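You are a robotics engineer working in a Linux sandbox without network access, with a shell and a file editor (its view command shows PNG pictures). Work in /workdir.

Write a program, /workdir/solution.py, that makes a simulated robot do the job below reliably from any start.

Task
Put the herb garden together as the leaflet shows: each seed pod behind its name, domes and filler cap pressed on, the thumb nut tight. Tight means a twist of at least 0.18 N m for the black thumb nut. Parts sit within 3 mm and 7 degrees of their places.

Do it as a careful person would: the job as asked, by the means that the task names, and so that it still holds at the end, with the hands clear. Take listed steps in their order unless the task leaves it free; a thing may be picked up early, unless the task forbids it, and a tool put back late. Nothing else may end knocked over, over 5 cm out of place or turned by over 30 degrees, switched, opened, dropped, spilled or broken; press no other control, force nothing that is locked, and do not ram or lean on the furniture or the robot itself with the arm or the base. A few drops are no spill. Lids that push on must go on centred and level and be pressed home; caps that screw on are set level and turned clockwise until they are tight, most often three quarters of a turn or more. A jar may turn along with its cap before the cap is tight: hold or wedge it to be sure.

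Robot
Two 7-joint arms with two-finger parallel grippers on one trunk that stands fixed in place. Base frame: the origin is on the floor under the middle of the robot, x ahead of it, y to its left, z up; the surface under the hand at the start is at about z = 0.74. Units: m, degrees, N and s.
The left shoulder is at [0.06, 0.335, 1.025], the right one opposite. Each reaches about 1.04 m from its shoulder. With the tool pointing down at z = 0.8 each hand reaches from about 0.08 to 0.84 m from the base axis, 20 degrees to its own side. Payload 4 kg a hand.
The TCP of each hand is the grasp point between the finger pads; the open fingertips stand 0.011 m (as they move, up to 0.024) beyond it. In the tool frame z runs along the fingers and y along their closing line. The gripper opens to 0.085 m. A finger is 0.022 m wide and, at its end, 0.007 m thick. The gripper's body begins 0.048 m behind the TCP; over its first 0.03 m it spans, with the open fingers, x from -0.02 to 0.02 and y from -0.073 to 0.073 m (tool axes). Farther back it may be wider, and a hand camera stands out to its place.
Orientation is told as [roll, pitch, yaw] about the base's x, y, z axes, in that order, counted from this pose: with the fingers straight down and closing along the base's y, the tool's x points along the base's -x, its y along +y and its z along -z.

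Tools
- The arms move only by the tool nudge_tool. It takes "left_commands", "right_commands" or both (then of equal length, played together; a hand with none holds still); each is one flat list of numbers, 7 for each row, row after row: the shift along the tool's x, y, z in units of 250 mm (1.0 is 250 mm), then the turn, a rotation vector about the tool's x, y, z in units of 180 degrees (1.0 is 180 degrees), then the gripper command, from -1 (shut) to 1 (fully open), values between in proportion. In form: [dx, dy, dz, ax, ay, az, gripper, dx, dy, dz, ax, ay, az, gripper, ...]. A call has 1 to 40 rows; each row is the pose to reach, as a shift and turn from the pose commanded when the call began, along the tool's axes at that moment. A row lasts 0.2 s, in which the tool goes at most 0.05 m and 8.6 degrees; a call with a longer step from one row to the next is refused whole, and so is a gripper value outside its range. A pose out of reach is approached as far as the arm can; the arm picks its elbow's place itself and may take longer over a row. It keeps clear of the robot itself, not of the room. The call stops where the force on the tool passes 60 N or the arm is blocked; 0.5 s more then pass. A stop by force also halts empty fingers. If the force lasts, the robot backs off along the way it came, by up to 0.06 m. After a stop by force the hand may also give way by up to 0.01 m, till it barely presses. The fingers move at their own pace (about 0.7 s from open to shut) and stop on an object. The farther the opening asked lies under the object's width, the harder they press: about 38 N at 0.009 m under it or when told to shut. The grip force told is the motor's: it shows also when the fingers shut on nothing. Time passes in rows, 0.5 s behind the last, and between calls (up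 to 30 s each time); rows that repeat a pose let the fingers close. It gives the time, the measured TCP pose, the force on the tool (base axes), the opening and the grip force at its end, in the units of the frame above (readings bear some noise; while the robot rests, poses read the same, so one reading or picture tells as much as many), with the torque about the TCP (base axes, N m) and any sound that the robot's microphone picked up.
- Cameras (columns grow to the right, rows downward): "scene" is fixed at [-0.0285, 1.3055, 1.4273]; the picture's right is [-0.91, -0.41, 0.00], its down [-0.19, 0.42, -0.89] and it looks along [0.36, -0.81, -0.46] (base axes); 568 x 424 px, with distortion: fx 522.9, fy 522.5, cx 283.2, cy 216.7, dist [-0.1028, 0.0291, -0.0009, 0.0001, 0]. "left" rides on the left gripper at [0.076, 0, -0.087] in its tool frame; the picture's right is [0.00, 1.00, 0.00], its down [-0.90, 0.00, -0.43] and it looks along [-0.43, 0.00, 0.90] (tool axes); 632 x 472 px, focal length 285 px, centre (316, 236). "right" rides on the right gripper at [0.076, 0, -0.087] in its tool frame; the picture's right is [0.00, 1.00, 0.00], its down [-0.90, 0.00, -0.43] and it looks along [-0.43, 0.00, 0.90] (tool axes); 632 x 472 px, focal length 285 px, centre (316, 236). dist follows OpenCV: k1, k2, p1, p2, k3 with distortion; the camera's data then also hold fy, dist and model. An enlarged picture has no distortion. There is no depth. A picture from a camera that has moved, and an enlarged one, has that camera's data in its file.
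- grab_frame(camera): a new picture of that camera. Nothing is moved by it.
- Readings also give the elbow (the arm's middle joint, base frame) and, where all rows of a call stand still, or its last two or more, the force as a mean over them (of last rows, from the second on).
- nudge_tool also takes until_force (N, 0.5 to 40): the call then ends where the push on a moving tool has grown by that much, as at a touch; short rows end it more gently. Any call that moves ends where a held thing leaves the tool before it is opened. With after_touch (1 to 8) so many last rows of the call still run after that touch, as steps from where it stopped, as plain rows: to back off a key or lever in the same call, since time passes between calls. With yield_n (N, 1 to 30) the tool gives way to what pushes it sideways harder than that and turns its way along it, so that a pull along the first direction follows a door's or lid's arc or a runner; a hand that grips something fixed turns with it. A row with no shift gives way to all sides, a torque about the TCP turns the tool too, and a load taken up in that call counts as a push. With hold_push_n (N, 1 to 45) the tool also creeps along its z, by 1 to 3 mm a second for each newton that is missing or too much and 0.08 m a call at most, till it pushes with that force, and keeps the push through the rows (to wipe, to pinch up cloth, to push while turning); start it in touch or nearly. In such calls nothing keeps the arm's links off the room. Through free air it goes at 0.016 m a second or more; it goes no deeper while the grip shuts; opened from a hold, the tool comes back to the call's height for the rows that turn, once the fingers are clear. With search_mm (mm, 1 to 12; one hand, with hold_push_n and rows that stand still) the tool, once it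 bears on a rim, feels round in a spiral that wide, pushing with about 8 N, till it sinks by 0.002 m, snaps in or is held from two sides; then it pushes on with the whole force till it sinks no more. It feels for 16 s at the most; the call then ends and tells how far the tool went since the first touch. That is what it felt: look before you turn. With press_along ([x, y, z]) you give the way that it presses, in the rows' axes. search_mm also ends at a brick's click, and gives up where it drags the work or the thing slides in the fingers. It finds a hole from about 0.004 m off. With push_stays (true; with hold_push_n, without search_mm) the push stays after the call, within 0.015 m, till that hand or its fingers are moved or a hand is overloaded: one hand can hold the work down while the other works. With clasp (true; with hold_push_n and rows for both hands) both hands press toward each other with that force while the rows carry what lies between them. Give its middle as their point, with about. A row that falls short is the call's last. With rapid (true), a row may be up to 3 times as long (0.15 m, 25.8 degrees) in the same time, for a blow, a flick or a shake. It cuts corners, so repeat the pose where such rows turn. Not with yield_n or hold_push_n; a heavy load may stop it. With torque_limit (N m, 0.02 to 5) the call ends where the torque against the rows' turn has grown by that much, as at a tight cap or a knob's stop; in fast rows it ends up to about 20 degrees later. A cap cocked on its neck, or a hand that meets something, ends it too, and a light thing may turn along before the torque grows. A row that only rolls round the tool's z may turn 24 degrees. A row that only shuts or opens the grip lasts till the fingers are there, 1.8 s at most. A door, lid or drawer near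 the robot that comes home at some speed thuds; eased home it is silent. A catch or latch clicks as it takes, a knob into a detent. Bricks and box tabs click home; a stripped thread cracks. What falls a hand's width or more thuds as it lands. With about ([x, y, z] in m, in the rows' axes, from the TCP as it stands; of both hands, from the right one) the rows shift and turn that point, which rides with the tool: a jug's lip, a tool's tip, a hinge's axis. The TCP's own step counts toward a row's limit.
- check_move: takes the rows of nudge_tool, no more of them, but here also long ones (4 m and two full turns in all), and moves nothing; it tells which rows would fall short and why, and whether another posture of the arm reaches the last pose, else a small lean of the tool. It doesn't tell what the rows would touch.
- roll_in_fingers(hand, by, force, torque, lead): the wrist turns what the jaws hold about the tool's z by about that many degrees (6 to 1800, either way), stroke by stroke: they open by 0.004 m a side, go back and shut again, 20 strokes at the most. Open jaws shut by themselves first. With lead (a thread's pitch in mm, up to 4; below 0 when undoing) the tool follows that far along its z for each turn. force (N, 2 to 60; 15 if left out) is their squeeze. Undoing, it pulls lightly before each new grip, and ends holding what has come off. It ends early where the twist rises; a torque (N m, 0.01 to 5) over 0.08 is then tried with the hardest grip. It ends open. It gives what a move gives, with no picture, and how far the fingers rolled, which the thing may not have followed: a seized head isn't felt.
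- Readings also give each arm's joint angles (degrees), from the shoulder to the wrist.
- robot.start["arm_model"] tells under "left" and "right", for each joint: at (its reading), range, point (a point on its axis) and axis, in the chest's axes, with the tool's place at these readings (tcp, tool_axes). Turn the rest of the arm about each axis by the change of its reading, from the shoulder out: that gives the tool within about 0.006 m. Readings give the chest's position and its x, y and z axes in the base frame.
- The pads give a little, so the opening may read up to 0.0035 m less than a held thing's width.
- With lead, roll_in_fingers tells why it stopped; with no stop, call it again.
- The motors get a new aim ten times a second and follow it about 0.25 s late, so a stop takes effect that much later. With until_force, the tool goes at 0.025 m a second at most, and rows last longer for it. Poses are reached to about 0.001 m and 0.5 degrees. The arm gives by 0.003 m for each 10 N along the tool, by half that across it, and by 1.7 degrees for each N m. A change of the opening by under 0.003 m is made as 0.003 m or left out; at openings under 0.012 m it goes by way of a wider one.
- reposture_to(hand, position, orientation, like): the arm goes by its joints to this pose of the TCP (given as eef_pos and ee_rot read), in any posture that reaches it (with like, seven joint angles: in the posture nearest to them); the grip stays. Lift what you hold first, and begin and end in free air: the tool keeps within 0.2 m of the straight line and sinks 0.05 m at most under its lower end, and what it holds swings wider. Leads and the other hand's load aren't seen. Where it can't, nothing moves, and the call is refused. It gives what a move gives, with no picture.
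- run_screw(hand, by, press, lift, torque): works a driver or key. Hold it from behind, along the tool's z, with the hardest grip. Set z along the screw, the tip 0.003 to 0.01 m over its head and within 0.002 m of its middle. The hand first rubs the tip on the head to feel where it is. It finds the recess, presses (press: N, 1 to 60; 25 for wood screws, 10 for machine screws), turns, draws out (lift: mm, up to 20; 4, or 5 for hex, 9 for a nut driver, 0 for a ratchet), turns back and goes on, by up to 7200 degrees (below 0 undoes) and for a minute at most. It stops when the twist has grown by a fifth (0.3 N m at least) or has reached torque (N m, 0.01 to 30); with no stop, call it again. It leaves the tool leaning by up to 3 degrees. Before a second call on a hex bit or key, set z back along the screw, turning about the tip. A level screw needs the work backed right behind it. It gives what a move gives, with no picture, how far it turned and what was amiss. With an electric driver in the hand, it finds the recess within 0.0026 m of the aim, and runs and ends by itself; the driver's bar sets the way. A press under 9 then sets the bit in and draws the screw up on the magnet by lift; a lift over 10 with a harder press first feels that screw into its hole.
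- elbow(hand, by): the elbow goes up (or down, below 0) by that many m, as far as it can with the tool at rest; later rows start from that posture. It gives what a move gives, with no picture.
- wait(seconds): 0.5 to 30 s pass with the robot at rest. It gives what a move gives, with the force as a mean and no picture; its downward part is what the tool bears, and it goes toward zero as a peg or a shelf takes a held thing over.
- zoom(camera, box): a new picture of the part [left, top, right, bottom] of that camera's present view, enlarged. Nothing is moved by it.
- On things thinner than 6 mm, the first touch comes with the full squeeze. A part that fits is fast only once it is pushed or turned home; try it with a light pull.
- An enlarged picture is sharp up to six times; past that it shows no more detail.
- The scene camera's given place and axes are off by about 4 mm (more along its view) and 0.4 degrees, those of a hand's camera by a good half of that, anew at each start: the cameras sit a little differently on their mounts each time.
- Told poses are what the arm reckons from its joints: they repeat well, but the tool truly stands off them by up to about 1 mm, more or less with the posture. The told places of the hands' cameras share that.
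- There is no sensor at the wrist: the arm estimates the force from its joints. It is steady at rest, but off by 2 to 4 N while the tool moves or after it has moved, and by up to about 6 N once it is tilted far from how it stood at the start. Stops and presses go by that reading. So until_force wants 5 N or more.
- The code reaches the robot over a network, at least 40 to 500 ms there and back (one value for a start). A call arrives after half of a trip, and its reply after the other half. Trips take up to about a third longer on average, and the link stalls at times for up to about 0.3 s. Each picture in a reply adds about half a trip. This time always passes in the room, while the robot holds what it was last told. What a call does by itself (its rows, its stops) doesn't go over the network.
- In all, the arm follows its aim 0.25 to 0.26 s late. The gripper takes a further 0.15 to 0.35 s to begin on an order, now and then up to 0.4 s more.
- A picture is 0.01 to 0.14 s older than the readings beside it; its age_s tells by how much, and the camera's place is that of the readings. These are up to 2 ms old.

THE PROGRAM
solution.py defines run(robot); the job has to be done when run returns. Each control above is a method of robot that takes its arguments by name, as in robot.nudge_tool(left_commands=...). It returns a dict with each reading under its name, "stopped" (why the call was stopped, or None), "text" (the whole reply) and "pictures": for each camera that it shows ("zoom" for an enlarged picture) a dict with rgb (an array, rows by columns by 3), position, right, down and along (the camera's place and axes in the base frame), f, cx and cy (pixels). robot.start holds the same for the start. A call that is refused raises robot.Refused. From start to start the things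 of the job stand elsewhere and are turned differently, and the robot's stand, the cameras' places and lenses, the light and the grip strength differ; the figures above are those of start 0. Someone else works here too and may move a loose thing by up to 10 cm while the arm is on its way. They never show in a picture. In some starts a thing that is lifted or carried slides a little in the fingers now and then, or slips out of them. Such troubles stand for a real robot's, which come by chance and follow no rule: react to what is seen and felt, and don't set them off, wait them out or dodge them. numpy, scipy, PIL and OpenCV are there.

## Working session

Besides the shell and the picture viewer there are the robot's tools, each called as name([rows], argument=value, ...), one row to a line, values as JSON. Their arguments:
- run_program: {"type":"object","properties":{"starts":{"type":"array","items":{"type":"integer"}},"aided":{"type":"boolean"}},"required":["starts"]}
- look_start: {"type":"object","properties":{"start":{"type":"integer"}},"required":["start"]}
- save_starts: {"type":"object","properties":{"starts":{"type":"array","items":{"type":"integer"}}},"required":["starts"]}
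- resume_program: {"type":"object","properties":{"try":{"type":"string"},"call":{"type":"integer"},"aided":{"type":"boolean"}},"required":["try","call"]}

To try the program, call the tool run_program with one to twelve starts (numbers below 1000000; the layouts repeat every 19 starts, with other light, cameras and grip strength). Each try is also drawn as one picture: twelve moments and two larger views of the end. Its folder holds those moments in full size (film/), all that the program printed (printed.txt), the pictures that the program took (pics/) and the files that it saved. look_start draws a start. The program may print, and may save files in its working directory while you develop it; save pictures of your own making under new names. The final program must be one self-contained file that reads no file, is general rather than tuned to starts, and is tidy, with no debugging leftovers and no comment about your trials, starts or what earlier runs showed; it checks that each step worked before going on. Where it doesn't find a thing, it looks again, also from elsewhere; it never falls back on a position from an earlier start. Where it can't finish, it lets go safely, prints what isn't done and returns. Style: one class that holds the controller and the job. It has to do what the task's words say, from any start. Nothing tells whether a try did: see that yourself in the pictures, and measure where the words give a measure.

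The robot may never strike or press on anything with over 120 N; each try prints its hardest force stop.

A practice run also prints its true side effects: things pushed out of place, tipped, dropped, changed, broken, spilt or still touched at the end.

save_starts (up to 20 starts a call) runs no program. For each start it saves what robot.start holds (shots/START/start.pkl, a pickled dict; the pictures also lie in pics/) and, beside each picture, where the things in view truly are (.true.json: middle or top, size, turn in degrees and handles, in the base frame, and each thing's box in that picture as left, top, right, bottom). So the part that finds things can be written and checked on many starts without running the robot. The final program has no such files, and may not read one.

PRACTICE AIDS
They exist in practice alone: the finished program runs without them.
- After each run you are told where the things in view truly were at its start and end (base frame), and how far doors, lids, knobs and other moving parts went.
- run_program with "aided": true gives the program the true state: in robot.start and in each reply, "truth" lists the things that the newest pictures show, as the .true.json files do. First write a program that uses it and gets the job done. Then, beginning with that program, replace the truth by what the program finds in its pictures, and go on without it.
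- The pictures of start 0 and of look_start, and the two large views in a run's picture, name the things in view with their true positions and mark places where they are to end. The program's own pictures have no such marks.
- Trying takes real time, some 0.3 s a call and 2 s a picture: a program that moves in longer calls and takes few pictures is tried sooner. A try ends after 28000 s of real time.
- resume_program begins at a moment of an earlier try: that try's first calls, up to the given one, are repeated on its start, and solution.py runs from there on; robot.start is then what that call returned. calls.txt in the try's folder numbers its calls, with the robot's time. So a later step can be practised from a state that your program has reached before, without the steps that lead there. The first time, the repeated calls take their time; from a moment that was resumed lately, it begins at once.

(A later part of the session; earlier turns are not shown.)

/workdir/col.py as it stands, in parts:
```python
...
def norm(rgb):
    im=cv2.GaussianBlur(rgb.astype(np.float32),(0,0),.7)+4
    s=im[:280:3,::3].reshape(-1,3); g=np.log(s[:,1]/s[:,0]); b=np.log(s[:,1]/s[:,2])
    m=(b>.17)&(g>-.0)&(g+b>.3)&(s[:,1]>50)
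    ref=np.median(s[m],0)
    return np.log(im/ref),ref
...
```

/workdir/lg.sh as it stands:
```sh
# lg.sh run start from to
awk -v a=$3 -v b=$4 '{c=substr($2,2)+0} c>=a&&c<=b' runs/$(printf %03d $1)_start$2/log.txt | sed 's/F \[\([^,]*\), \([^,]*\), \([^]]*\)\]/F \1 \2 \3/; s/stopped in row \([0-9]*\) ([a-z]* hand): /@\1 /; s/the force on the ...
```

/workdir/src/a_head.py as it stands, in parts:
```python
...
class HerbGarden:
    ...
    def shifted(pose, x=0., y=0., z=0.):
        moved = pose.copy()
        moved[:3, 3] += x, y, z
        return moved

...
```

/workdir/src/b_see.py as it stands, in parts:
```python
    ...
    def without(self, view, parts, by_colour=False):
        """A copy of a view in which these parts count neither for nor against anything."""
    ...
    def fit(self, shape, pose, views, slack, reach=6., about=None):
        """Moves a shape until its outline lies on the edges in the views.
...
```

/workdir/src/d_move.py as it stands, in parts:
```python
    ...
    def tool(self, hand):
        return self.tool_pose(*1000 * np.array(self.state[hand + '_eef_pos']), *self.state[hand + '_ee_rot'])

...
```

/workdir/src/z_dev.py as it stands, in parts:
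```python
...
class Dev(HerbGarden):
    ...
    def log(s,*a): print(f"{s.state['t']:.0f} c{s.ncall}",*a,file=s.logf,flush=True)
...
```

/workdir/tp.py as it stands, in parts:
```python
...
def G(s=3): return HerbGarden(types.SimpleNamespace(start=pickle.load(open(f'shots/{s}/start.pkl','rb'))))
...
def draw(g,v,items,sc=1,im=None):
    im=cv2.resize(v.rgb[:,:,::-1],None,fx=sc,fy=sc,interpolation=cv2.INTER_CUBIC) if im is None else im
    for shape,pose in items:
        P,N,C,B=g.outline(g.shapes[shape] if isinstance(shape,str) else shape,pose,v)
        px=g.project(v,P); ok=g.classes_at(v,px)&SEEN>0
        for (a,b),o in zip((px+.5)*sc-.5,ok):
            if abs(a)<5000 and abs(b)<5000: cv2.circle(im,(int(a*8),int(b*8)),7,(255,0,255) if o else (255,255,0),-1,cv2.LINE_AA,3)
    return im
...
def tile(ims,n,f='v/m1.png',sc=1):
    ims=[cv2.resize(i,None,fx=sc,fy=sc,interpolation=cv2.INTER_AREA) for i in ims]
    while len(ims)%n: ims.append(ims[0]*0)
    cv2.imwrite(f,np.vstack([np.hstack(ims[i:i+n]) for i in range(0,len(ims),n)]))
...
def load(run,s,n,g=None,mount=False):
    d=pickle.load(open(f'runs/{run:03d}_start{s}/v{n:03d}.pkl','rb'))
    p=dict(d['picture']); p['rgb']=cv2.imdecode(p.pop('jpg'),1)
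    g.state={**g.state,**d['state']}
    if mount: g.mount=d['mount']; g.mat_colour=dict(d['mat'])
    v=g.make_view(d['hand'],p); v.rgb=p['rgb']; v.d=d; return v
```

View /workdir/start0/pics/000_scene.png

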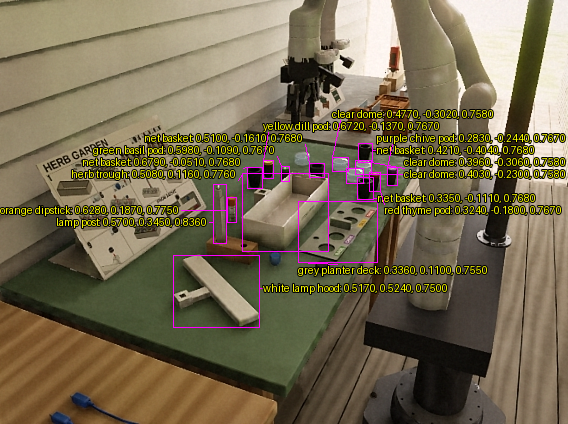

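```bash
cd /workdir && grep -n "install" runs/017_start39/log.txt | tail -6 | cut -c1-100; n=$(grep "install dipstick" runs/017_start39/log.txt | awk '{print substr($2,2)}'); sh lg.sh 17 39 $n $((n+50)) 170
```

```text
404:546 c253 install dome ================ (119s)
435:595 c272 install cap ================ (108s)
460:630 c286 install dipstick ================ (112s)
489:679 c304 install post ================ (193s)
530:750 c331 install RAISED Setback('the hood is not seen in its place')
557:    self.persist(lambda: self.install(place), self.recover)
c286 view 77 left inspect
c286 is_seated (dipstick True 0.98 0.94 0.91 err-0.4 0.5 0.0 yaw24.0 tilt0)
c286 inspect 
c286 install dipstick ================
c286 plan_pick (post (left 180 0 34 0.8))
c287   . l 3  553.9 -36.8 967.6 -0.1 -8.2 10.3 F 0.4 1.6 -0.7 g 30.8 0.1  
c288   . l 15  668.7 395.4 936.1 0.1 -0.1 90.4 F 0.4 0.5 0.1 g 33.7 0.1  
c289 view 78 left pick
c289 locate (post np.True_ 670.4 344.6 746.0 0.0 -0.0 -89.8 err0.4 -0.4 0.5 yaw-90.0 tilt0)
c290   . l 5  670.4 344.2 958.2 0.1 0.0 90.0 F 0.3 0.3 0.4 g 33.7 0.1  
c291 view 79 left pick
c291 locate (post np.True_ 670.7 344.9 746.0 0.0 -0.0 -90.0 err0.7 -0.1 0.5 yaw-90.0 tilt0)
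c292   . l 15 uf: 6 670.9 344.8 890.5 -0.4 -0.1 90.0 F 0.4 1.4 0.5 g 33.7 0.0  
c293   . l 1  670.7 344.7 890.3 -0.3 -0.1 90.0 F 0.3 1.3 0.6 g 18.0 40.9  
c294   . l 18  493.5 87.7 975.3 -0.2 -0.1 100.0 F -0.3 0.0 -0.1 g 18.0 40.6  
c295 view 80 left aim
c295 locate_held (0.6 0.6 144.1 179.6 0.2 0.0 err0.7 -0.5 0.7 yaw-80.0 tilt0)
c295 locate_base (trough (0.98 164 0) 580.7 52.8 740.0 0.0 -0.0 100.0 err0.5 -0.4 0.0 yaw100.0 tilt0)
c296   . l 6  503.3 38.9 973.3 -0.2 -0.1 100.0 F 1.0 2.5 0.4 g 18.0 40.8  
c297   . l 1  502.7 40.3 961.9 -0.6 -0.2 100.0 F 0.7 1.0 -1.0 g 18.0 40.6  
c298   . l 11 uf: 6 503.7 38.7 954.9 -0.2 -0.2 100.0 F 2.1 2.0 0.4 g 18.0 41.2 @5 TOUCH
c299   . l 2 hold_push_n: 10 search_mm: 4 498.4 47.4 914.3 0.0 0.8 98.9 F -3.2 -0.6 9.5 g 18.0 40.9  
c300   . l 2 uf: 6 498.7 47.1 914.3 0.1 0.6 98.8 F -4.6 0.1 13.1 g 18.0 40.4  
c301   . l 1  498.9 47.1 914.4 0.0 0.5 98.8 F 0.0 1.0 0.3 g 26.0 0.0  
c302   . l 3  499.6 50.6 983.5 -0.5 0.0 99.3 F -0.1 0.8 -0.6 g 26.0 0.1  
c303   . l 1  499.0 47.0 991.2 0.0 0.5 98.8 F 0.8 1.9 -0.8 g 26.0 0.0  
c304 view 81 left inspect
c304 is_seated (post True 0.78 3.55 0.0 err4.4 -6.8 0.5 yaw-82.0 tilt0)
c304 inspect 
c304 install post ================
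c304 plan_pick (hood (left 270 0 40 4.6))
c305   . l 21  619.0 507.7 858.2 -0.2 -0.2 -105.6 F 1.0 0.2 0.6 g 39.9 0.1  
c306   . l 1  624.1 528.7 851.3 -0.1 -0.2 -98.0 F 0.2 1.0 0.2 g 39.9 0.0  
c307 view 82 left pick
c307 locate (hood np.True_ 624.0 525.6 740.0 0.0 -0.0 -7.9 err1.0 -0.4 -0.0 yaw-8.0 tilt0)
c308   . l 5  624.9 530.4 791.5 -0.1 -0.1 -98.2 F 0.4 0.7 0.7 g 39.9 0.1  
c309 view 83 left pick
c309 locate (hood np.True_ 624.1 525.6 740.0 0.0 -0.0 -8.0 err1.1 -0.4 -0.0 yaw-8.0 tilt0)
c310   . l 6 uf: 6 624.3 529.4 766.9 -0.3 0.4 -97.7 F -0.4 2.0 0.1 g 39.9 0.0  
c311   . l 1  623.9 529.5 766.8 0.2 0.6 -97.6 F -0.2 1.6 0.4 g 24.0 40.9  
c312   . l 26  603.7 236.6 938.5 0.7 0.8 106.8 F -0.1 2.8 -1.2 g 24.0 40.9  
c313   . l 13  590.6 55.0 989.4 0.3 0.9 10.4 F 1.1 0.6 -1.1 g 24.0 41.2  
c314 view 84 left aim
c314 locate_held (-4.1 -0.5 26.5 178.8 -0.3 90.1 err1.2 -0.7 -0.2 yaw100.0 tilt0)
c315 view 85 left aim
c315 locate_base (post (1.0 126 4) 504.2 39.2 770.0 0.0 -0.0 100.4 err5.2 -6.8 0.5 yaw-82.0 tilt0)
c316   . l 6  545.3 47.5 992.8 -0.2 1.2 10.5 F 0.1 0.6 -1.1 g 24.0 40.7  
c317   . l 1  546.7 47.3 985.9 0.3 1.3 10.6 F 0.4 0.9 -1.2 g 24.0 41.1  
c318   . l 10 uf: 6 545.8 46.6 977.2 0.4 0.9 10.6 F 2.2 1.2 1.8 g 24.0 40.5 @5 TOUCH
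c319   . l 2 hold_push_n: 10 search_mm: 4 545.2 46.4 976.7 0.5 1.5 10.1 F 1.4 1.3 6.5 g 24.0 40.8  
c320   . l 8 uf: 6 546.6 47.0 944.5 0.5 1.4 10.1 F 2.3 1.5 7.4 g 24.0 40.6  
c321   . l 1  546.7 47.1 944.3 0.5 1.7 10.1 F 0.4 1.5 1.1 g 32.5 0.0  
c322   . l 2  544.7 46.9 985.6 0.5 1.1 10.1 F 2.3 1.4 -0.2 g 32.5 0.1  
c323   . l 1  546.6 47.7 988.7 0.5 1.7 10.1 F 0.7 1.5 -1.8 g 32.5 0.1  
c324 view 86 left inspect
c324 is_seated (hood False 0.25 4.02 -0.27 err3.4 -1.6 22.0 yaw100.0 tilt49)
c325   . l 19  524.2 62.1 1010.5 0.0 0.4 149.8 F 1.0 1.7 0.7 g 85.2 0.1  
c326 view 87 left inspect
c326 is_seated (hood False 0.34 6.32 0.18 err3.4 -1.6 22.0 yaw100.0 tilt49)
c327   . l 13  564.9 72.9 1049.8 0.2 -0.1 59.5 F -0.7 0.4 0.2 g 85.2 0.0  
c328 view 88 left inspect
c328 is_seated (hood False 0.29 0.9 -0.4 err3.4 -1.6 22.0 yaw100.0 tilt49)
c329   . l 21  538.6 29.5 1050.5 0.1 0.0 -149.2 F 1.9 2.1 -0.6 g 85.2 0.0  
c330   . l 4  533.5 21.4 1049.4 0.1 0.0 -120.3 F 1.5 1.9 1.0 g 85.2 0.1  
c331 view 89 left inspect
c331 is_seated (hood False 0.54 3.88 0.26 err3.4 -1.6 22.0 yaw100.0 tilt49)
c331 inspect RAISED Setback(the hood is not seen in its place)
c331 install RAISED Setback(the hood is not seen in its place)
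c332   . l 1  533.6 21.5 1049.8 0.1 0.0 -120.5 F 1.4 1.9 0.9 g 85.2 0.1  
c333   . l 2  534.1 21.9 1079.8 0.1 0.0 -120.5 F 0.5 1.6 -0.1 g 85.2 0.2  
c334   . l 13  398.8 519.6 1070.7 -0.1 -0.1 -61.2 F 0.5 1.1 -0.3 g 85.2 0.2  
c335   . r 10  399.4 -131.9 1100.0 -0.1 0.0 -149.1 F 0.6 1.0 -0.3 g 85.2 0.1  
c336 view 90 right recover
```

```bash
cd /workdir && sh lg.sh 17 54 30 70 220 | head -60
```

```text
c30 view 13 right survey
c31   . r 5  390.4 13.7 842.7 0.0 0.1 179.8 F -0.1 1.2 0.2 g 85.1 0.1  
c32 view 14 right survey
c33   . r 21  477.0 14.3 843.9 0.0 0.0 -28.8 F -0.9 -0.3 -0.8 g 85.1 0.1  
c34   . r 4  493.9 14.1 843.7 0.2 0.0 0.2 F -1.8 0.6 0.4 g 85.1 0.0  
c35 view 15 right survey
c35 calib 1.1
c35 survey ((deck 440.2 14.3 740.0 0.0 -0.0 -84.8) (trough 692.1 69.0 740.0 -0.0 0.0 -175.8) (leaflet 803.3 385.3 740.0 0.0 -0.0 -80.0) (hood 575.8 499.4 740.0 0.0 -0.0 -34.3) (holder 669.5 295.2 740.0 0.0 0.0 -89.9) (po
c35 plan_pick (deck (left 270 0 30 4.2))
c36   . r 16  400.0 -520.5 1069.7 0.1 0.3 -118.6 F -1.0 1.7 -0.2 g 85.1 0.0  
c37   . l 14  437.8 14.1 853.5 0.2 -0.3 -175.2 F -0.1 1.8 2.3 g 29.4 0.0  
c38 view 16 left pick
c38 locate (deck np.True_ 439.5 14.4 740.0 0.0 0.0 -84.7 err-0.5 -0.6 -0.0 yaw-85.0 tilt0)
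c39   . l 4  440.1 14.2 802.5 0.0 0.1 -174.7 F 2.8 2.1 1.1 g 29.4 0.0  
c40 view 17 left pick
c40 locate (deck np.True_ 439.7 14.5 740.0 0.0 0.0 -84.8 err-0.3 -0.5 -0.0 yaw-85.0 tilt0)
c41   . l 7 uf: 6 439.5 14.0 776.0 0.0 0.1 -174.7 F 2.3 1.3 2.7 g 29.4 0.1  
c42   . l 1  439.3 14.0 775.9 0.0 0.1 -174.7 F 2.2 1.2 2.7 g 14.1 41.1  
c43   . l 18  689.2 114.9 997.9 0.2 -0.2 94.3 F 2.4 0.6 -0.2 g 14.1 41.0  
c44 view 18 left aim
c44 locate_held (0.9 0.9 35.8 179.6 0.0 90.0 err-0.7 -0.1 0.1 yaw-176.0 tilt0)
c44 locate_base RAISED Setback(the trough is not where it was)
c44 aim RAISED Setback(the trough is not where it was)
c44 insert RAISED Setback(the trough is not where it was)
c44 install RAISED Setback(the trough is not where it was)
c44 aim RAISED Setback(the deck cannot be brought to its place as it is held)
c44 insert RAISED Setback(the deck cannot be brought to its place as it is held)
c44 recover RAISED Setback(the deck cannot be brought to its place as it is held)
c44 aim RAISED Setback(the deck cannot be brought to its place as it is held)
c44 insert RAISED Setback(the deck cannot be brought to its place as it is held)
c44 recover RAISED Setback(the deck cannot be brought to its place as it is held)
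c44 aim RAISED Setback(the deck cannot be brought to its place as it is held)
c44 insert RAISED Setback(the deck cannot be brought to its place as it is held)
c44 recover RAISED Setback(the deck cannot be brought to its place as it is held)
c44 aim RAISED Setback(the deck cannot be brought to its place as it is held)
c44 insert RAISED Setback(the deck cannot be brought to its place as it is held)
c44 aim RAISED Setback(the deck cannot be brought to its place as it is held)
c44 insert RAISED Setback(the deck cannot be brought to its place as it is held)
c44 aim RAISED Setback(the deck cannot be brought to its place as it is held)
c44 insert RAISED Setback(the deck cannot be brought to its place as it is held)
c44 aim RAISED Setback(the deck cannot be brought to its place as it is held)
c44 insert RAISED Setback(the deck cannot be brought to its place as it is held)
```

```bash
cd /workdir && cat > t26.py <<'E'
import glob,re,collections
C=collections.Counter(); S=collections.defaultdict(list)
for f in sorted(glob.glob('runs/01[4567]_*/log.txt')):
    L=open(f).read().split('\n'); kind=None
    for i,l in enumerate(L):
        m=re.search(r"plan_pick \('(\w+)'",l)
        if m: kind=m.group(1)
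        if re.match(r'\d+ c\d+ insert  \(',l): C[kind]+=1
        if 'search_mm' in l:
            P=lambda l:[float(x) for x in re.search(r'\[([-\d.]+), ([-\d.]+), ([-\d.]+)\]',l).groups()]
            a,b=P(L[i-1]),P(l); S[kind].append(f[5:8]+'_'+f.split('start')[1][:2]+':%.1f,%.1f,%.0f'%tuple(y-x for x,y in zip(a,b)))
for k in C: print(k,C[k],S[k])
E
python t26.py
```

```text
deck 29 ['014_9/:-0.8,0.7,-8', '015_23:-1.1,0.8,-8', '015_25:0.0,-1.2,-5', '015_26:-1.4,-3.4,-9', '015_27:-1.5,-2.3,-8', '016_30:3.8,-2.8,-4', '017_38:1.8,-1.8,-5', '017_41:-3.4,-1.2,-8', '017_43:-0.5,-2.0,-4', '017_48:-3.8,4.2,-5', '017_50:-1.5,-0.6,-8']
basket 95 ['014_0/:1.2,-5.0,-34', '015_25:0.7,-0.6,-0', '015_25:-0.2,-0.9,0', '015_25:-0.1,-0.2,0']
basil 23 []
chive 23 []
dill 23 []
thyme 23 []
dome 81 ['014_0/:-3.3,-0.6,-5', '014_0/:0.7,-1.6,-4', '014_0/:-1.5,-1.1,-6', '014_9/:-2.4,3.0,-6', '015_23:-2.0,-1.3,-5', '015_23:-0.6,-0.7,-5', '015_23:4.7,-1.7,-6', '015_26:0.4,0.7,-6', '015_26:1.7,2.1,-5', '015_27:-1.5,3.3,-4', '015_27:0.4,1.9,-4', '015_30:-0.8,1.6,-6', '015_37:2.2,0.7,-4', '017_39:-0.7,0.6,-6', '017_39:-1.5,3.2,-11', '017_39:-5.2,5.5,-3', '017_41:-2.2,-0.9,-4', '017_50:1.3,-3.2,-4', '017_53:2.7,-1.8,-5']
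cap 25 ['015_23:-2.0,2.9,-5']
dipstick 22 []
post 25 ['015_32:-2.7,-1.3,-42', '015_34:0.7,5.8,-42', '015_35:1.8,-2.5,-42', '015_37:-0.4,-0.6,-2', '015_37:-0.6,0.0,-2', '015_37:1.4,1.2,-2', '017_38:-0.2,0.3,-42', '017_39:-5.3,8.7,-41', '017_53:-2.2,1.1,-41']
hood 23 ['014_9/:-5.5,-2.4,-21', '017_39:-0.6,-0.2,-0']
nut 27 ['016_30:-0.4,-0.3,-6']
```

```bash
cd /workdir && n=$(grep "install dipstick" runs/015_start37/log.txt | awk '{print substr($2,2)}'); sh lg.sh 15 37 $((n+6)) $((n+32)) 150; for s in 34; do n=$(grep "install dipstick" runs/015_start$s/log.txt | awk '{print substr($2,2)}'); sh lg.sh 15 $s $((n+8)) $((n+16)) 150; done
```

```text
c6 view 3 right survey
c7   . r 9  589.5 -448.8 1099.3 -0.1 20.2 167.7 F 0.0 -2.1 0.8 g 85.3 0.1  
c8 view 4 right survey
c9   . r 5  418.9 -501.0 1100.1 0.1 0.0 155.3 F 0.5 -0.3 -0.4 g 85.3 0.0  
c10 view 5 right survey
c11   . r 2  400.1 -520.5 1070.2 -0.4 -0.1 151.6 F -0.2 0.1 0.5 g 85.3 0.1  
c12   . l 10  399.8 130.4 1099.7 -0.1 -0.3 148.8 F -0.9 -0.1 -1.4 g 85.3 0.2  
c13 view 6 left survey
c14   . l 5  589.6 130.8 1101.0 0.1 20.2 159.0 F -1.1 0.9 -1.7 g 85.3 0.1  
c15 view 7 left survey
c16   . l 8  590.5 448.4 1099.4 0.2 20.0 -167.7 F -0.4 -0.1 -1.0 g 85.3 0.1  
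c17 view 8 left survey
c18   . l 5  420.2 500.9 1099.9 -0.2 0.1 -155.5 F -0.3 0.2 -0.8 g 85.3 0.0  
c19 view 9 left survey
c20   . l 14  395.1 -21.0 1034.4 0.2 0.0 180.0 F -1.1 -0.2 -0.6 g 85.3 0.0  
c21 view 10 left survey
c22   . l 5  370.0 -21.7 843.4 0.2 0.0 180.0 F -0.8 0.2 -1.1 g 85.3 0.1  
c23 view 11 left survey
c24   . l 21  457.4 -20.3 842.4 0.3 -0.1 28.9 F -2.4 -1.1 -1.0 g 85.3 0.0  
c25   . l 4  474.6 -20.3 842.8 0.1 0.0 0.1 F -2.1 -1.2 0.6 g 85.3 0.1  
c26 view 12 left survey
c27   . l 16  399.9 519.7 1072.2 -0.1 0.0 118.5 F -2.6 0.7 -1.1 g 85.3 0.0  
c28   . r 13  394.2 -21.0 1030.7 0.4 0.0 179.9 F -0.5 -1.6 -0.6 g 85.3 0.0  
c29 view 13 right survey
c30   . r 5  369.9 -21.6 842.8 0.0 0.0 179.9 F -0.1 -0.5 0.0 g 85.3 0.1  
c31 view 14 right survey
c32   . r 21  458.5 -19.9 843.3 0.0 0.0 -28.7 F -1.0 -0.2 0.5 g 85.3 0.1  
c273 view 78 left aim
c273 locate_held (-19.8 0.6 145.0 171.7 0.4 89.8 err-0.5 0.0 0.8 yaw-92.0 tilt1)
c273 locate_base (trough 565.6 -11.9 740.0 0.0 -0.0 -91.0 err-0.9 -0.2 0.0 yaw-91.0 tilt0)
c274   . l 4  643.6 -13.4 974.1 -0.5 8.6 178.8 F -1.2 0.5 -2.1 g 18.1 43.9  
c275   . l 1  642.1 -13.5 965.2 -0.5 7.9 178.9 F -3.2 0.4 -2.1 g 18.1 43.4  
c276   . l 12 uf: 6 643.6 -13.5 958.1 -0.5 8.9 179.0 F -1.7 1.5 -0.4 g 18.1 43.8 @6 TOUCH
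c277   . l 2 hold_push_n: 10 search_mm: 4 644.3 -7.7 916.2 0.1 8.9 -177.4 F -2.4 -0.5 6.0 g 18.1 44.0  
c278   . l 2 uf: 6 644.1 -7.8 916.2 0.1 9.0 -177.4 F -2.3 -0.4 7.4 g 18.1 44.1  
c279   . l 1  644.1 -7.7 916.2 0.1 9.0 -177.4 F -1.1 0.6 -2.0 g 26.0 0.1  
c280   . l 3  644.7 -5.9 984.7 -0.6 8.5 -177.6 F -0.6 0.1 0.1 g 26.0 0.1  
c281 view 79 left inspect
c281 inspect (post err-0.9 -5.3 0.5 yaw-88.0 tilt0)
c281 install post ================
c281 plan_pick (hood (left 270 0 40 3.1))
```

```bash
cd /workdir && grep -n "search_mm" runs/015_start37/log.txt | cut -c1-20; n=$(grep "plan_pick ('post" runs/015_start37/log.txt | head -1| awk '{print substr($2,2)}'); sh lg.sh 15 37 $((n+6)) $((n+26)) 130; grep -h "search_mm" runs/017_start39/calls.txt | tail -2 | cut -c1-600
```

```text
301:350 c190   . r 2
512:645 c333   . l 2
522:671 c340   . l 2
532:696 c347   . l 2
c327   . l 1  670.3 244.0 890.5 0.0 -0.1 180.0 F -2.3 -0.5 0.3 g 18.1 39.1  
c328   . l 15  504.4 13.0 973.7 0.2 0.1 -173.0 F -2.6 -0.9 -1.0 g 18.1 38.2  
c329 view 98 left aim
c329 locate_held (-0.2 -0.2 144.3 -179.9 -0.3 89.9 err0.2 0.5 -0.1 yaw-83.0 tilt0)
c329 locate_base (trough 563.8 -59.2 740.0 0.0 0.0 6.9 err-0.5 0.2 0.0 yaw7.0 tilt0)
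c330   . l 6  554.3 19.5 972.7 0.2 0.1 -173.0 F -1.8 -0.4 -0.7 g 18.1 38.5  
c331   . l 1  555.1 19.2 965.9 0.0 0.1 -172.9 F -2.6 0.0 2.8 g 18.1 38.7  
c332   . l 12 uf: 6 555.1 19.7 965.8 0.5 0.0 -173.3 F -1.3 0.6 2.6 g 18.1 38.9 @4 TOUCH
c333   . l 2 hold_push_n: 10 search_mm: 4 554.7 19.1 964.1 0.9 0.3 -174.1 F -1.6 -0.9 4.9 g 18.1 38.6  
c334   . l 12 uf: 6 554.7 18.7 965.5 0.9 0.2 -173.8 F -2.0 0.3 1.3 g 18.1 38.9 @4 TOUCH
c335   . l 6  504.2 14.5 972.1 -0.1 -0.7 -172.8 F -0.5 -0.8 -1.0 g 18.1 39.0  
c336 view 99 left aim
c336 locate_held (0.2 0.4 144.2 180.0 -0.1 89.9 err0.8 0.0 -0.6 yaw-83.0 tilt0)
c336 locate_base (trough 563.8 -59.4 740.0 0.0 0.0 6.9 err-0.4 -0.0 0.0 yaw7.0 tilt0)
c337   . l 6  554.4 19.0 973.2 0.1 0.3 -173.4 F -2.0 -0.3 -2.4 g 18.1 39.1  
c338   . l 1  553.6 19.0 965.0 0.0 0.3 -173.4 F -2.7 -0.3 1.7 g 18.1 39.0  
c339   . l 12 uf: 6 554.8 19.2 965.7 0.1 -0.3 -173.3 F -1.9 -0.4 1.8 g 18.1 38.2 @4 TOUCH
c340   . l 2 hold_push_n: 10 search_mm: 4 554.2 19.2 963.9 0.4 0.3 -175.1 F -1.5 1.4 5.9 g 18.1 38.5  
c341   . l 12 uf: 6 554.4 20.2 965.9 0.6 0.0 -174.2 F 0.1 0.0 2.0 g 18.1 38.8 @4 TOUCH
c342   . l 6  503.4 12.6 972.1 -0.3 -0.3 -173.2 F -0.8 0.2 -1.6 g 18.1 39.2  
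c343 view 100 left aim
c343 locate_held (0.6 0.6 144.2 179.9 0.0 89.9 err0.9 0.4 -0.6 yaw-83.0 tilt0)
c343 locate_base (trough 564.0 -59.1 740.0 0.0 0.0 7.0 err-0.2 0.3 0.0 yaw7.0 tilt0)
c344   . l 6  554.2 19.9 972.8 -0.3 -0.2 -172.8 F -2.2 -1.0 -0.8 g 18.1 38.5  
c345   . l 1  553.7 19.2 966.2 -0.2 0.2 -173.3 F -0.6 0.9 2.6 g 18.1 38.8  
c346   . l 12 uf: 6 553.4 19.2 966.5 -0.1 0.3 -173.3 F -0.6 -0.1 2.0 g 18.1 38.7 @4 TOUCH
c347   . l 2 hold_push_n: 10 search_mm: 4 554.8 20.4 964.1 0.1 0.5 -173.2 F -0.5 2.6 6.3 g 18.1 38.2  
```

```bash
cd /workdir && cat vw.py; python vw.py 15 37:98 37:100; cat runs/015_start37/printed.txt | tail -5 | cut -c1-300
```

```text
from tp import *
import sys
# vw.py run start:view ... [scale]
ims=[]; run=int(sys.argv[1])
for a in sys.argv[2:]:
    s,n=map(int,a.split(':')); g=G(s%19); v=load(run,s,n,g,True); d=v.d
    items=[(k if not(k=='deck' and pl) else 'seated deck',p) for k,p,pl in d['parts'] if not(d['hold'] and k==d['hold'][0] and not pl and KIT[k]==1) and k!='leaflet']
    if d['hold']: items.append((d['hold'][0],v.tool@d['hold'][1]))
    items=[(k,p) for k,p in items if ((p[:3,3]-v.pose[:3,3])@v.pose[:3,2])>20]
    im=cv2.resize(draw(g,v,items,1.5),(948,708)); cv2.putText(im,f"{a} {d['tag']}",(5,700),0,.8,(255,255,255),2); ims.append(im)
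n=len(ims); tile(ims,1 if n==1 else 2 if n<5 else 3,sc=1 if n<3 else .8 if n<5 else .62)
nut: the hood is not where it was
in nudge
    raise self.Setback(f'the {hold.part.kind} slipped out of the fingers')
<run_path>.HerbGarden.Setback: the nut slipped out of the fingers
Traceback (most recent call last):
  File "/workdir/vw.py", line 7, in <module>
    items=[(k if not(k=='deck' and pl) else 'seated deck',p) for k,p,pl in d['parts'] if not(d['hold'] and k==d['hold'][0] and not pl and KIT[k]==1) and k!='leaflet']
                                                                                                                                          ~~~^^^
KeyError: 'post'
```

View /workdir/v/m1.png

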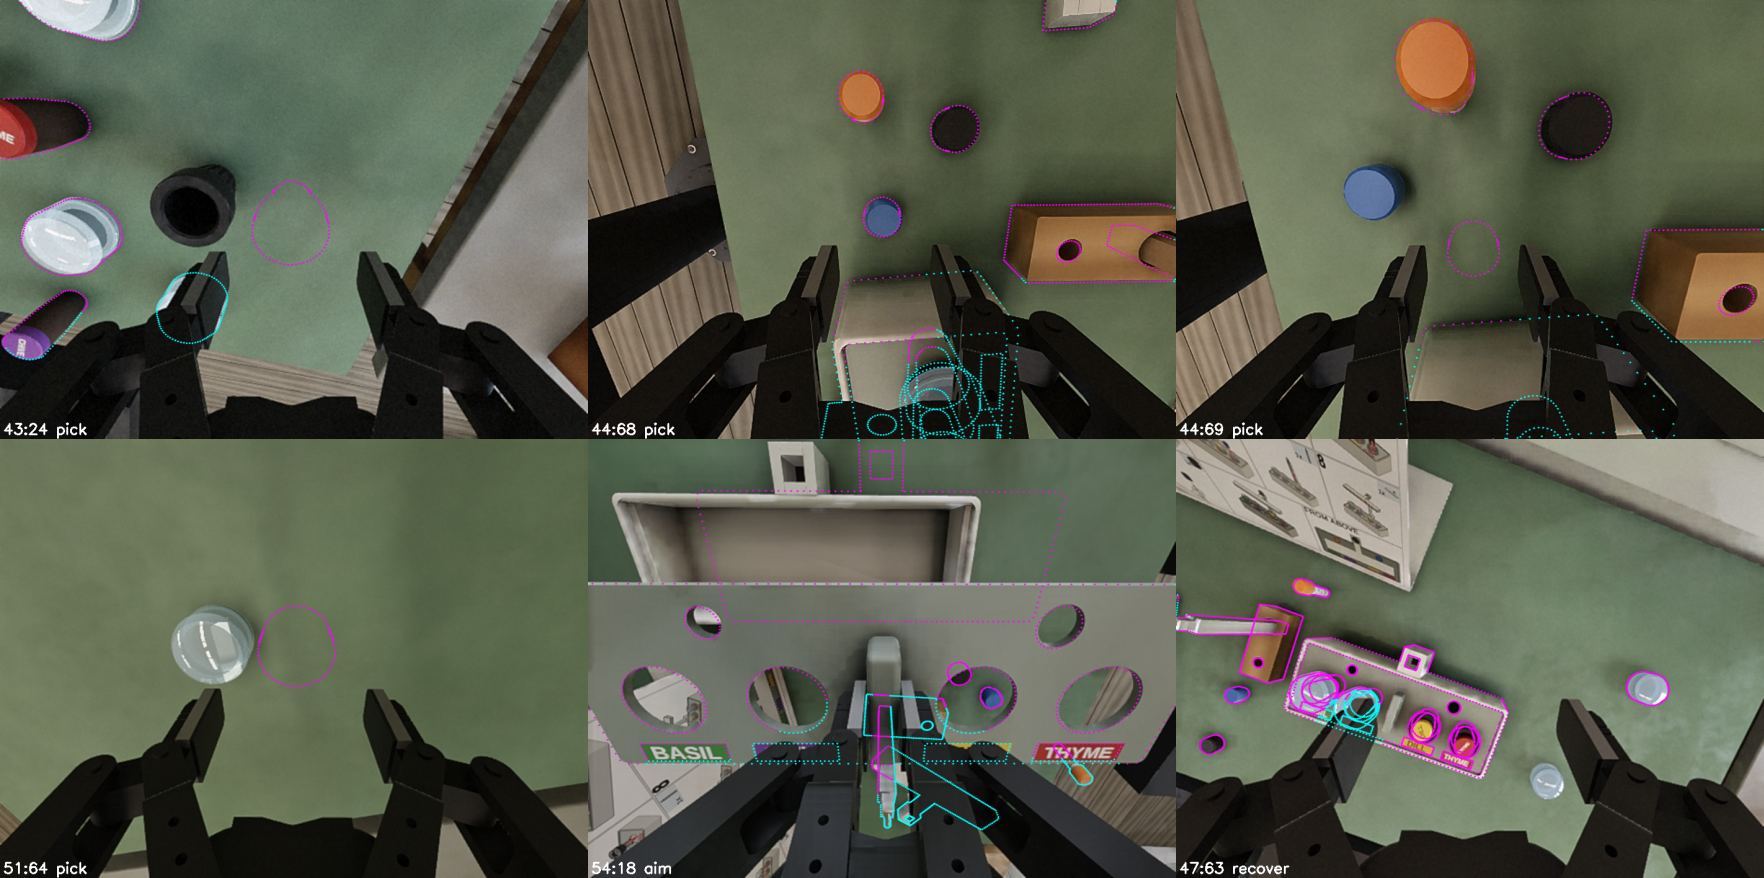

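```bash
cd /workdir && sed -i 's/KIT\[k\]==1/KIT.get(k,1)==1/' vw.py && python vw.py 15 37:98 37:100
```

```text
(no output)
```

View /workdir/v/m1.png

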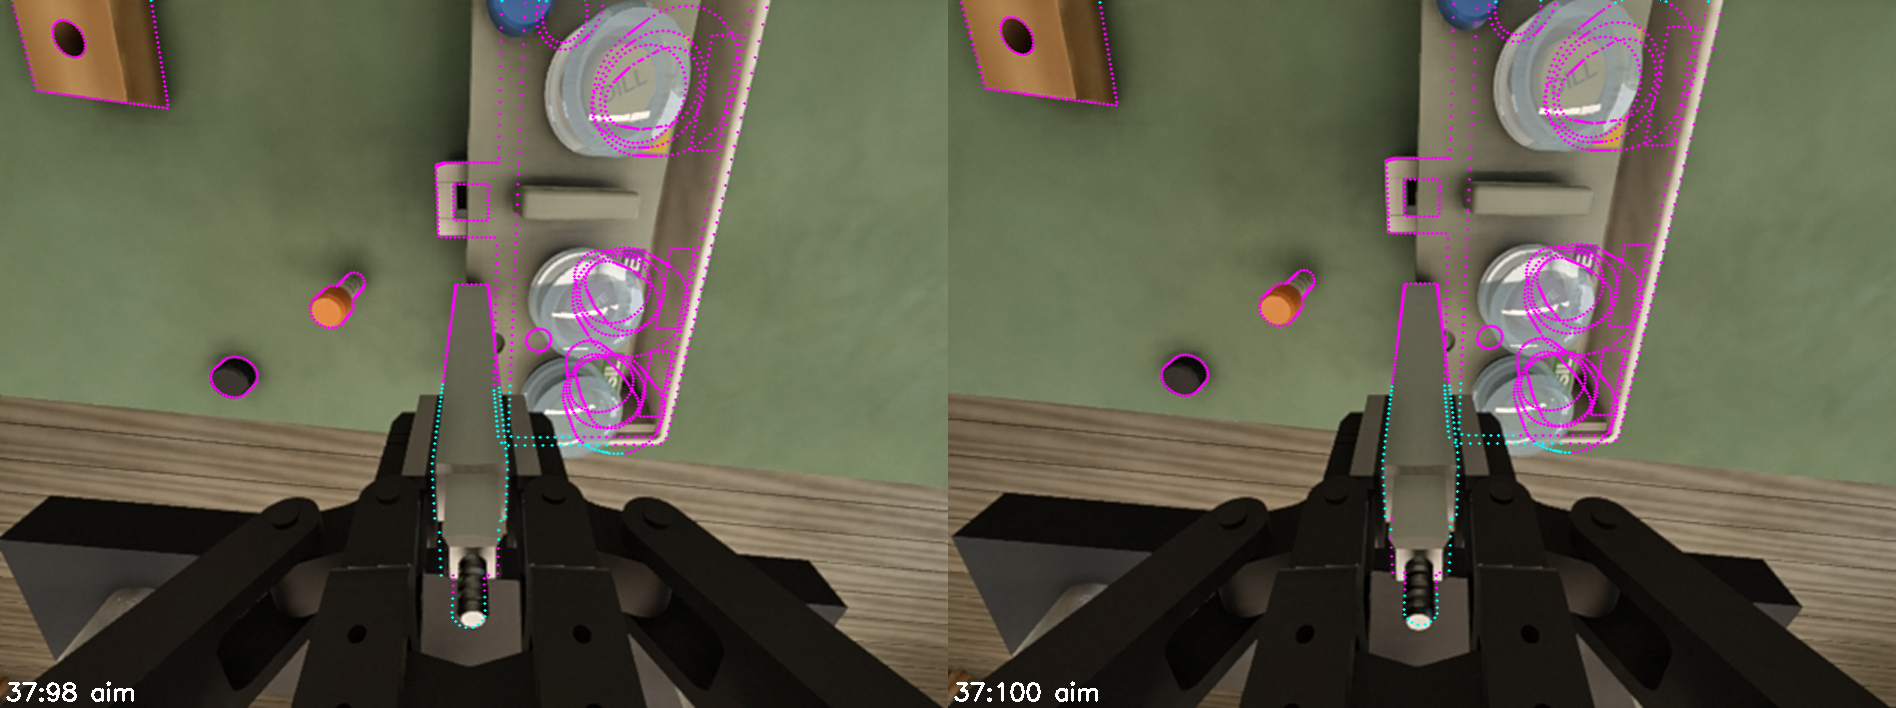

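```bash
cd /workdir && for f in runs/01[3-7]_*/log.txt; do if grep -q "slipped" $f; then echo $f; grep -m1 -B4 "slipped" $f | cut -c1-260; fi; done; grep -h "yaw" runs/017_start54/log.txt | cut -c1-150 | head -3; ls runs/017_start54 | grep -v pkl
```

```text
runs/015_start27/log.txt
174 c86   . r 5 {'until_force': 6} [680.8, -185.1, 806.0] [0.2, -0.2, -119.8] F [-0.1, -0.8, 0.5] Tz 0.29 g 62.8 0.1 q7 25.7  
175 c87   . r 1  [680.8, -185.0, 805.9] [0.2, -0.2, -119.8] F [-0.1, -0.8, 0.5] Tz 0.27 g 45.2 17.3 q7 25.7  
175 c87 pick  (17s)
177 c88   . r 12  [618.7, -169.9, 895.5] [0.7, 0.1, -110.8] F [-0.6, -1.6, -0.8] Tz 0.05 g 43.6 0.2 q7 28.3 stopped in row 7 (right hand): the held thing left the tool; the commanded pose is now the measured one 
177 c88 aim RAISED Setback('the basket slipped out of the fingers')
runs/015_start37/log.txt
859 c435 view 131 right aim
859 c435 locate_held ([-3.1, 0.1, 27.2, -179.9, 0.1, 60.4], '') (0s)
859 c435 aim  (16s)
862 c436   . r 8  [437.9, 199.1, 804.1] [-0.1, -0.4, 0.2] F [-0.4, -1.6, 0.3] Tz -0.1 g 26.0 0.1 q7 103.8 stopped in row 8 (right hand): the held thing left the tool; the commanded pose is now the measured one 
862 c436 insert RAISED Setback('the nut slipped out of the fingers')
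runs/017_start47/log.txt
379 c208   . r 8 {'until_force': 6} [442.7, -468.2, 766.6] [0.1, 0.0, -165.0] F [0.2, 0.4, 2.1] Tz -0.04 g 70.1 0.0 q7 7.5  
381 c209   . r 1  [442.7, -468.3, 767.0] [0.0, 0.0, -164.9] F [-0.6, 0.8, 3.0] Tz -0.06 g 53.5 16.3 q7 7.7  
381 c209 pick  (66s)
383 c210   . r 14  [448.8, -337.9, 869.5] [0.1, 0.2, -140.1] F [1.0, -2.0, 1.2] Tz -0.02 g 51.1 0.1 q7 16.7 stopped in row 9 (right hand): the held thing left the tool; the commanded pose is now the measured one 
383 c210 aim RAISED Setback('the dome slipped out of the fingers')
runs/017_start56/log.txt
108 c55   . r 5 {'until_force': 6} [393.2, -506.2, 805.2] [0.0, -0.2, -135.2] F [-0.9, 0.2, 0.5] Tz 0.12 g 62.6 0.1 q7 21.8  
109 c56   . r 1  [393.2, -506.0, 806.4] [0.0, -0.2, -135.2] F [-0.6, -0.4, 0.5] Tz 0.1 g 45.8 17.7 q7 22.0  
109 c56 pick  (24s)
110 c57   . r 17  [392.8, -506.4, 895.8] [-0.1, 0.0, -135.2] F [0.9, -0.1, 0.6] Tz -0.04 g 43.0 0.1 q7 32.0 stopped in row 5 (right hand): the held thing left the tool; the commanded pose is now the measured one 
110 c57 aim RAISED Setback('the basket slipped out of the fingers')
88 c38 locate ('deck', np.True_, [439.5, 14.4, 740.0, 0.0, 0.0, -84.7], 'err[-0.5, -0.6, -0.0] yaw-85.0 tilt0') (0s)
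90 c40 locate ('deck', np.True_, [439.7, 14.5, 740.0, 0.0, 0.0, -84.8], 'err[-0.3, -0.5, -0.0] yaw-85.0 tilt0') (0s)
99 c44 locate_held ([0.9, 0.9, 35.8, 179.6, 0.0, 90.0], 'err[-0.7, -0.1, 0.1] yaw-176.0 tilt0') (0s)
calls.txt
film
film.png
log.txt
pics
printed.txt
solution.py
```

```bash
cd /workdir && cat > t27.py <<'E'
from tp import *
import sys,glob
ims=[]
for f in sorted(glob.glob('runs/01[67]_*/log.txt')):
    run,s=int(f[5:8]),int(f.split('start')[1].split('/')[0]); L=[l.split() for l in open(f)]; g=G(s%19); out=[]
    for i,l in enumerate(L):
        if l[2:3]==['locate_base'] and l[3][2:6] in('post','hood'):
            k=l[3][2:6]; v=load(run,s,int(L[i-1][3])-1,g,True); parts=[Record(kind=q,pose=p,place=pl) for q,p,pl in v.d['parts']]
            hk=v.d['hold'][0]
            occ=[p for p in parts if p.place and p.kind!='deck']+[Record(kind=hk,pose=v.tool@v.d['hold'][1])]
            w=g.without(v,occ); o=hk+':'
            for sh,kind in(('trough','trough'),('seated deck','deck')):
                P=[p.pose for p in parts if p.kind==kind][0]
                r=g.fit(g.shapes[sh],P,[w],(6,6,0,0,0,2),8)
                F=max([g.fit(g.shapes[sh],g.shifted(P,x,y),[w],(6,6,0,0,0,2),8) for x,y in((40,0),(-40,0),(0,40),(0,-40))],key=lambda r:r.match)
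                o+=f" {kind} m{r.match:.2f} s{r.sharp:.2f} n{r.count} d{np.linalg.norm((r.pose-P)[:3,3]):.1f} F{F.match:.2f}/{F.sharp:.2f}"
            out.append(o)
            if len(ims)<6 and run==17: ims.append(draw(g,w,[('trough',[p.pose for p in parts if p.kind=='trough'][0])]))
    if out: print(run,s,*out,sep=' | ',flush=True)
tile(ims,3)
E
python t27.py
```

```text
16 | 20 | hood: trough m0.99 s0.83 n162 d0.9 F0.43/0.30 deck m0.94 s0.77 n450 d0.8 F0.39/0.27 | nut: trough m0.98 s0.86 n40 d1.2 F0.32/0.18 deck m0.97 s0.82 n155 d1.1 F0.31/0.24
16 | 30 | hood: trough m1.00 s0.93 n156 d0.2 F0.42/0.30 deck m0.94 s0.82 n462 d1.2 F0.46/0.32 | nut: trough m1.00 s0.93 n64 d2.1 F0.43/0.32 deck m0.99 s0.84 n130 d0.3 F0.38/0.15
16 | 34 | hood: trough m1.00 s0.90 n155 d0.4 F0.42/0.35 deck m0.94 s0.77 n451 d0.6 F0.39/0.29 | nut: trough m1.00 s0.87 n60 d2.4 F0.44/0.35 deck m0.98 s0.76 n127 d2.0 F0.40/0.35
16 | 37 | hood: trough m1.00 s0.77 n166 d0.5 F0.42/0.27 deck m0.93 s0.71 n448 d1.6 F0.40/0.24 | nut: trough m1.00 s0.69 n83 d0.2 F0.29/0.15 deck m0.98 s0.80 n252 d1.5 F0.29/0.17
17 | 38 | hood: trough m1.00 s0.84 n150 d0.6 F0.43/0.34 deck m0.93 s0.68 n131 d1.0 F0.44/0.29 | nut: trough m1.00 s0.84 n79 d1.5 F0.51/0.26 deck m1.00 s0.81 n64 d2.6 F0.47/0.18
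17 | 39 | hood: trough m0.91 s0.75 n130 d5.6 F0.36/0.16 deck m0.81 s0.44 n112 d6.4 F0.41/0.21
17 | 41 | hood: trough m1.00 s0.94 n146 d0.7 F0.43/0.33 deck m0.90 s0.72 n132 d1.2 F0.47/0.31 | nut: trough m1.00 s0.95 n31 d0.9 F0.43/0.37 deck m1.00 s0.83 n28 d1.8 F0.45/0.35
17 | 48 | hood: trough m1.00 s0.79 n146 d0.3 F0.54/0.16 deck m0.94 s0.63 n136 d0.9 F0.40/0.27 | nut: trough m1.00 s0.95 n26 d0.9 F0.37/0.32 deck m1.00 s0.87 n26 d1.8 F0.39/0.30
17 | 50 | hood: trough m1.00 s0.85 n143 d0.9 F0.45/0.27 deck m0.93 s0.67 n127 d1.9 F0.49/0.29 | nut: trough m1.00 s0.71 n79 d0.6 F0.36/0.15 deck m1.00 s0.78 n67 d2.2 F0.48/0.17
17 | 53 | hood: trough m0.96 s0.79 n149 d2.5 F0.42/0.29 deck m0.91 s0.67 n137 d2.1 F0.43/0.30 | nut: trough m0.98 s0.92 n59 d2.5 F0.46/0.36 deck m0.83 s0.54 n45 d5.7 F0.51/0.24
```

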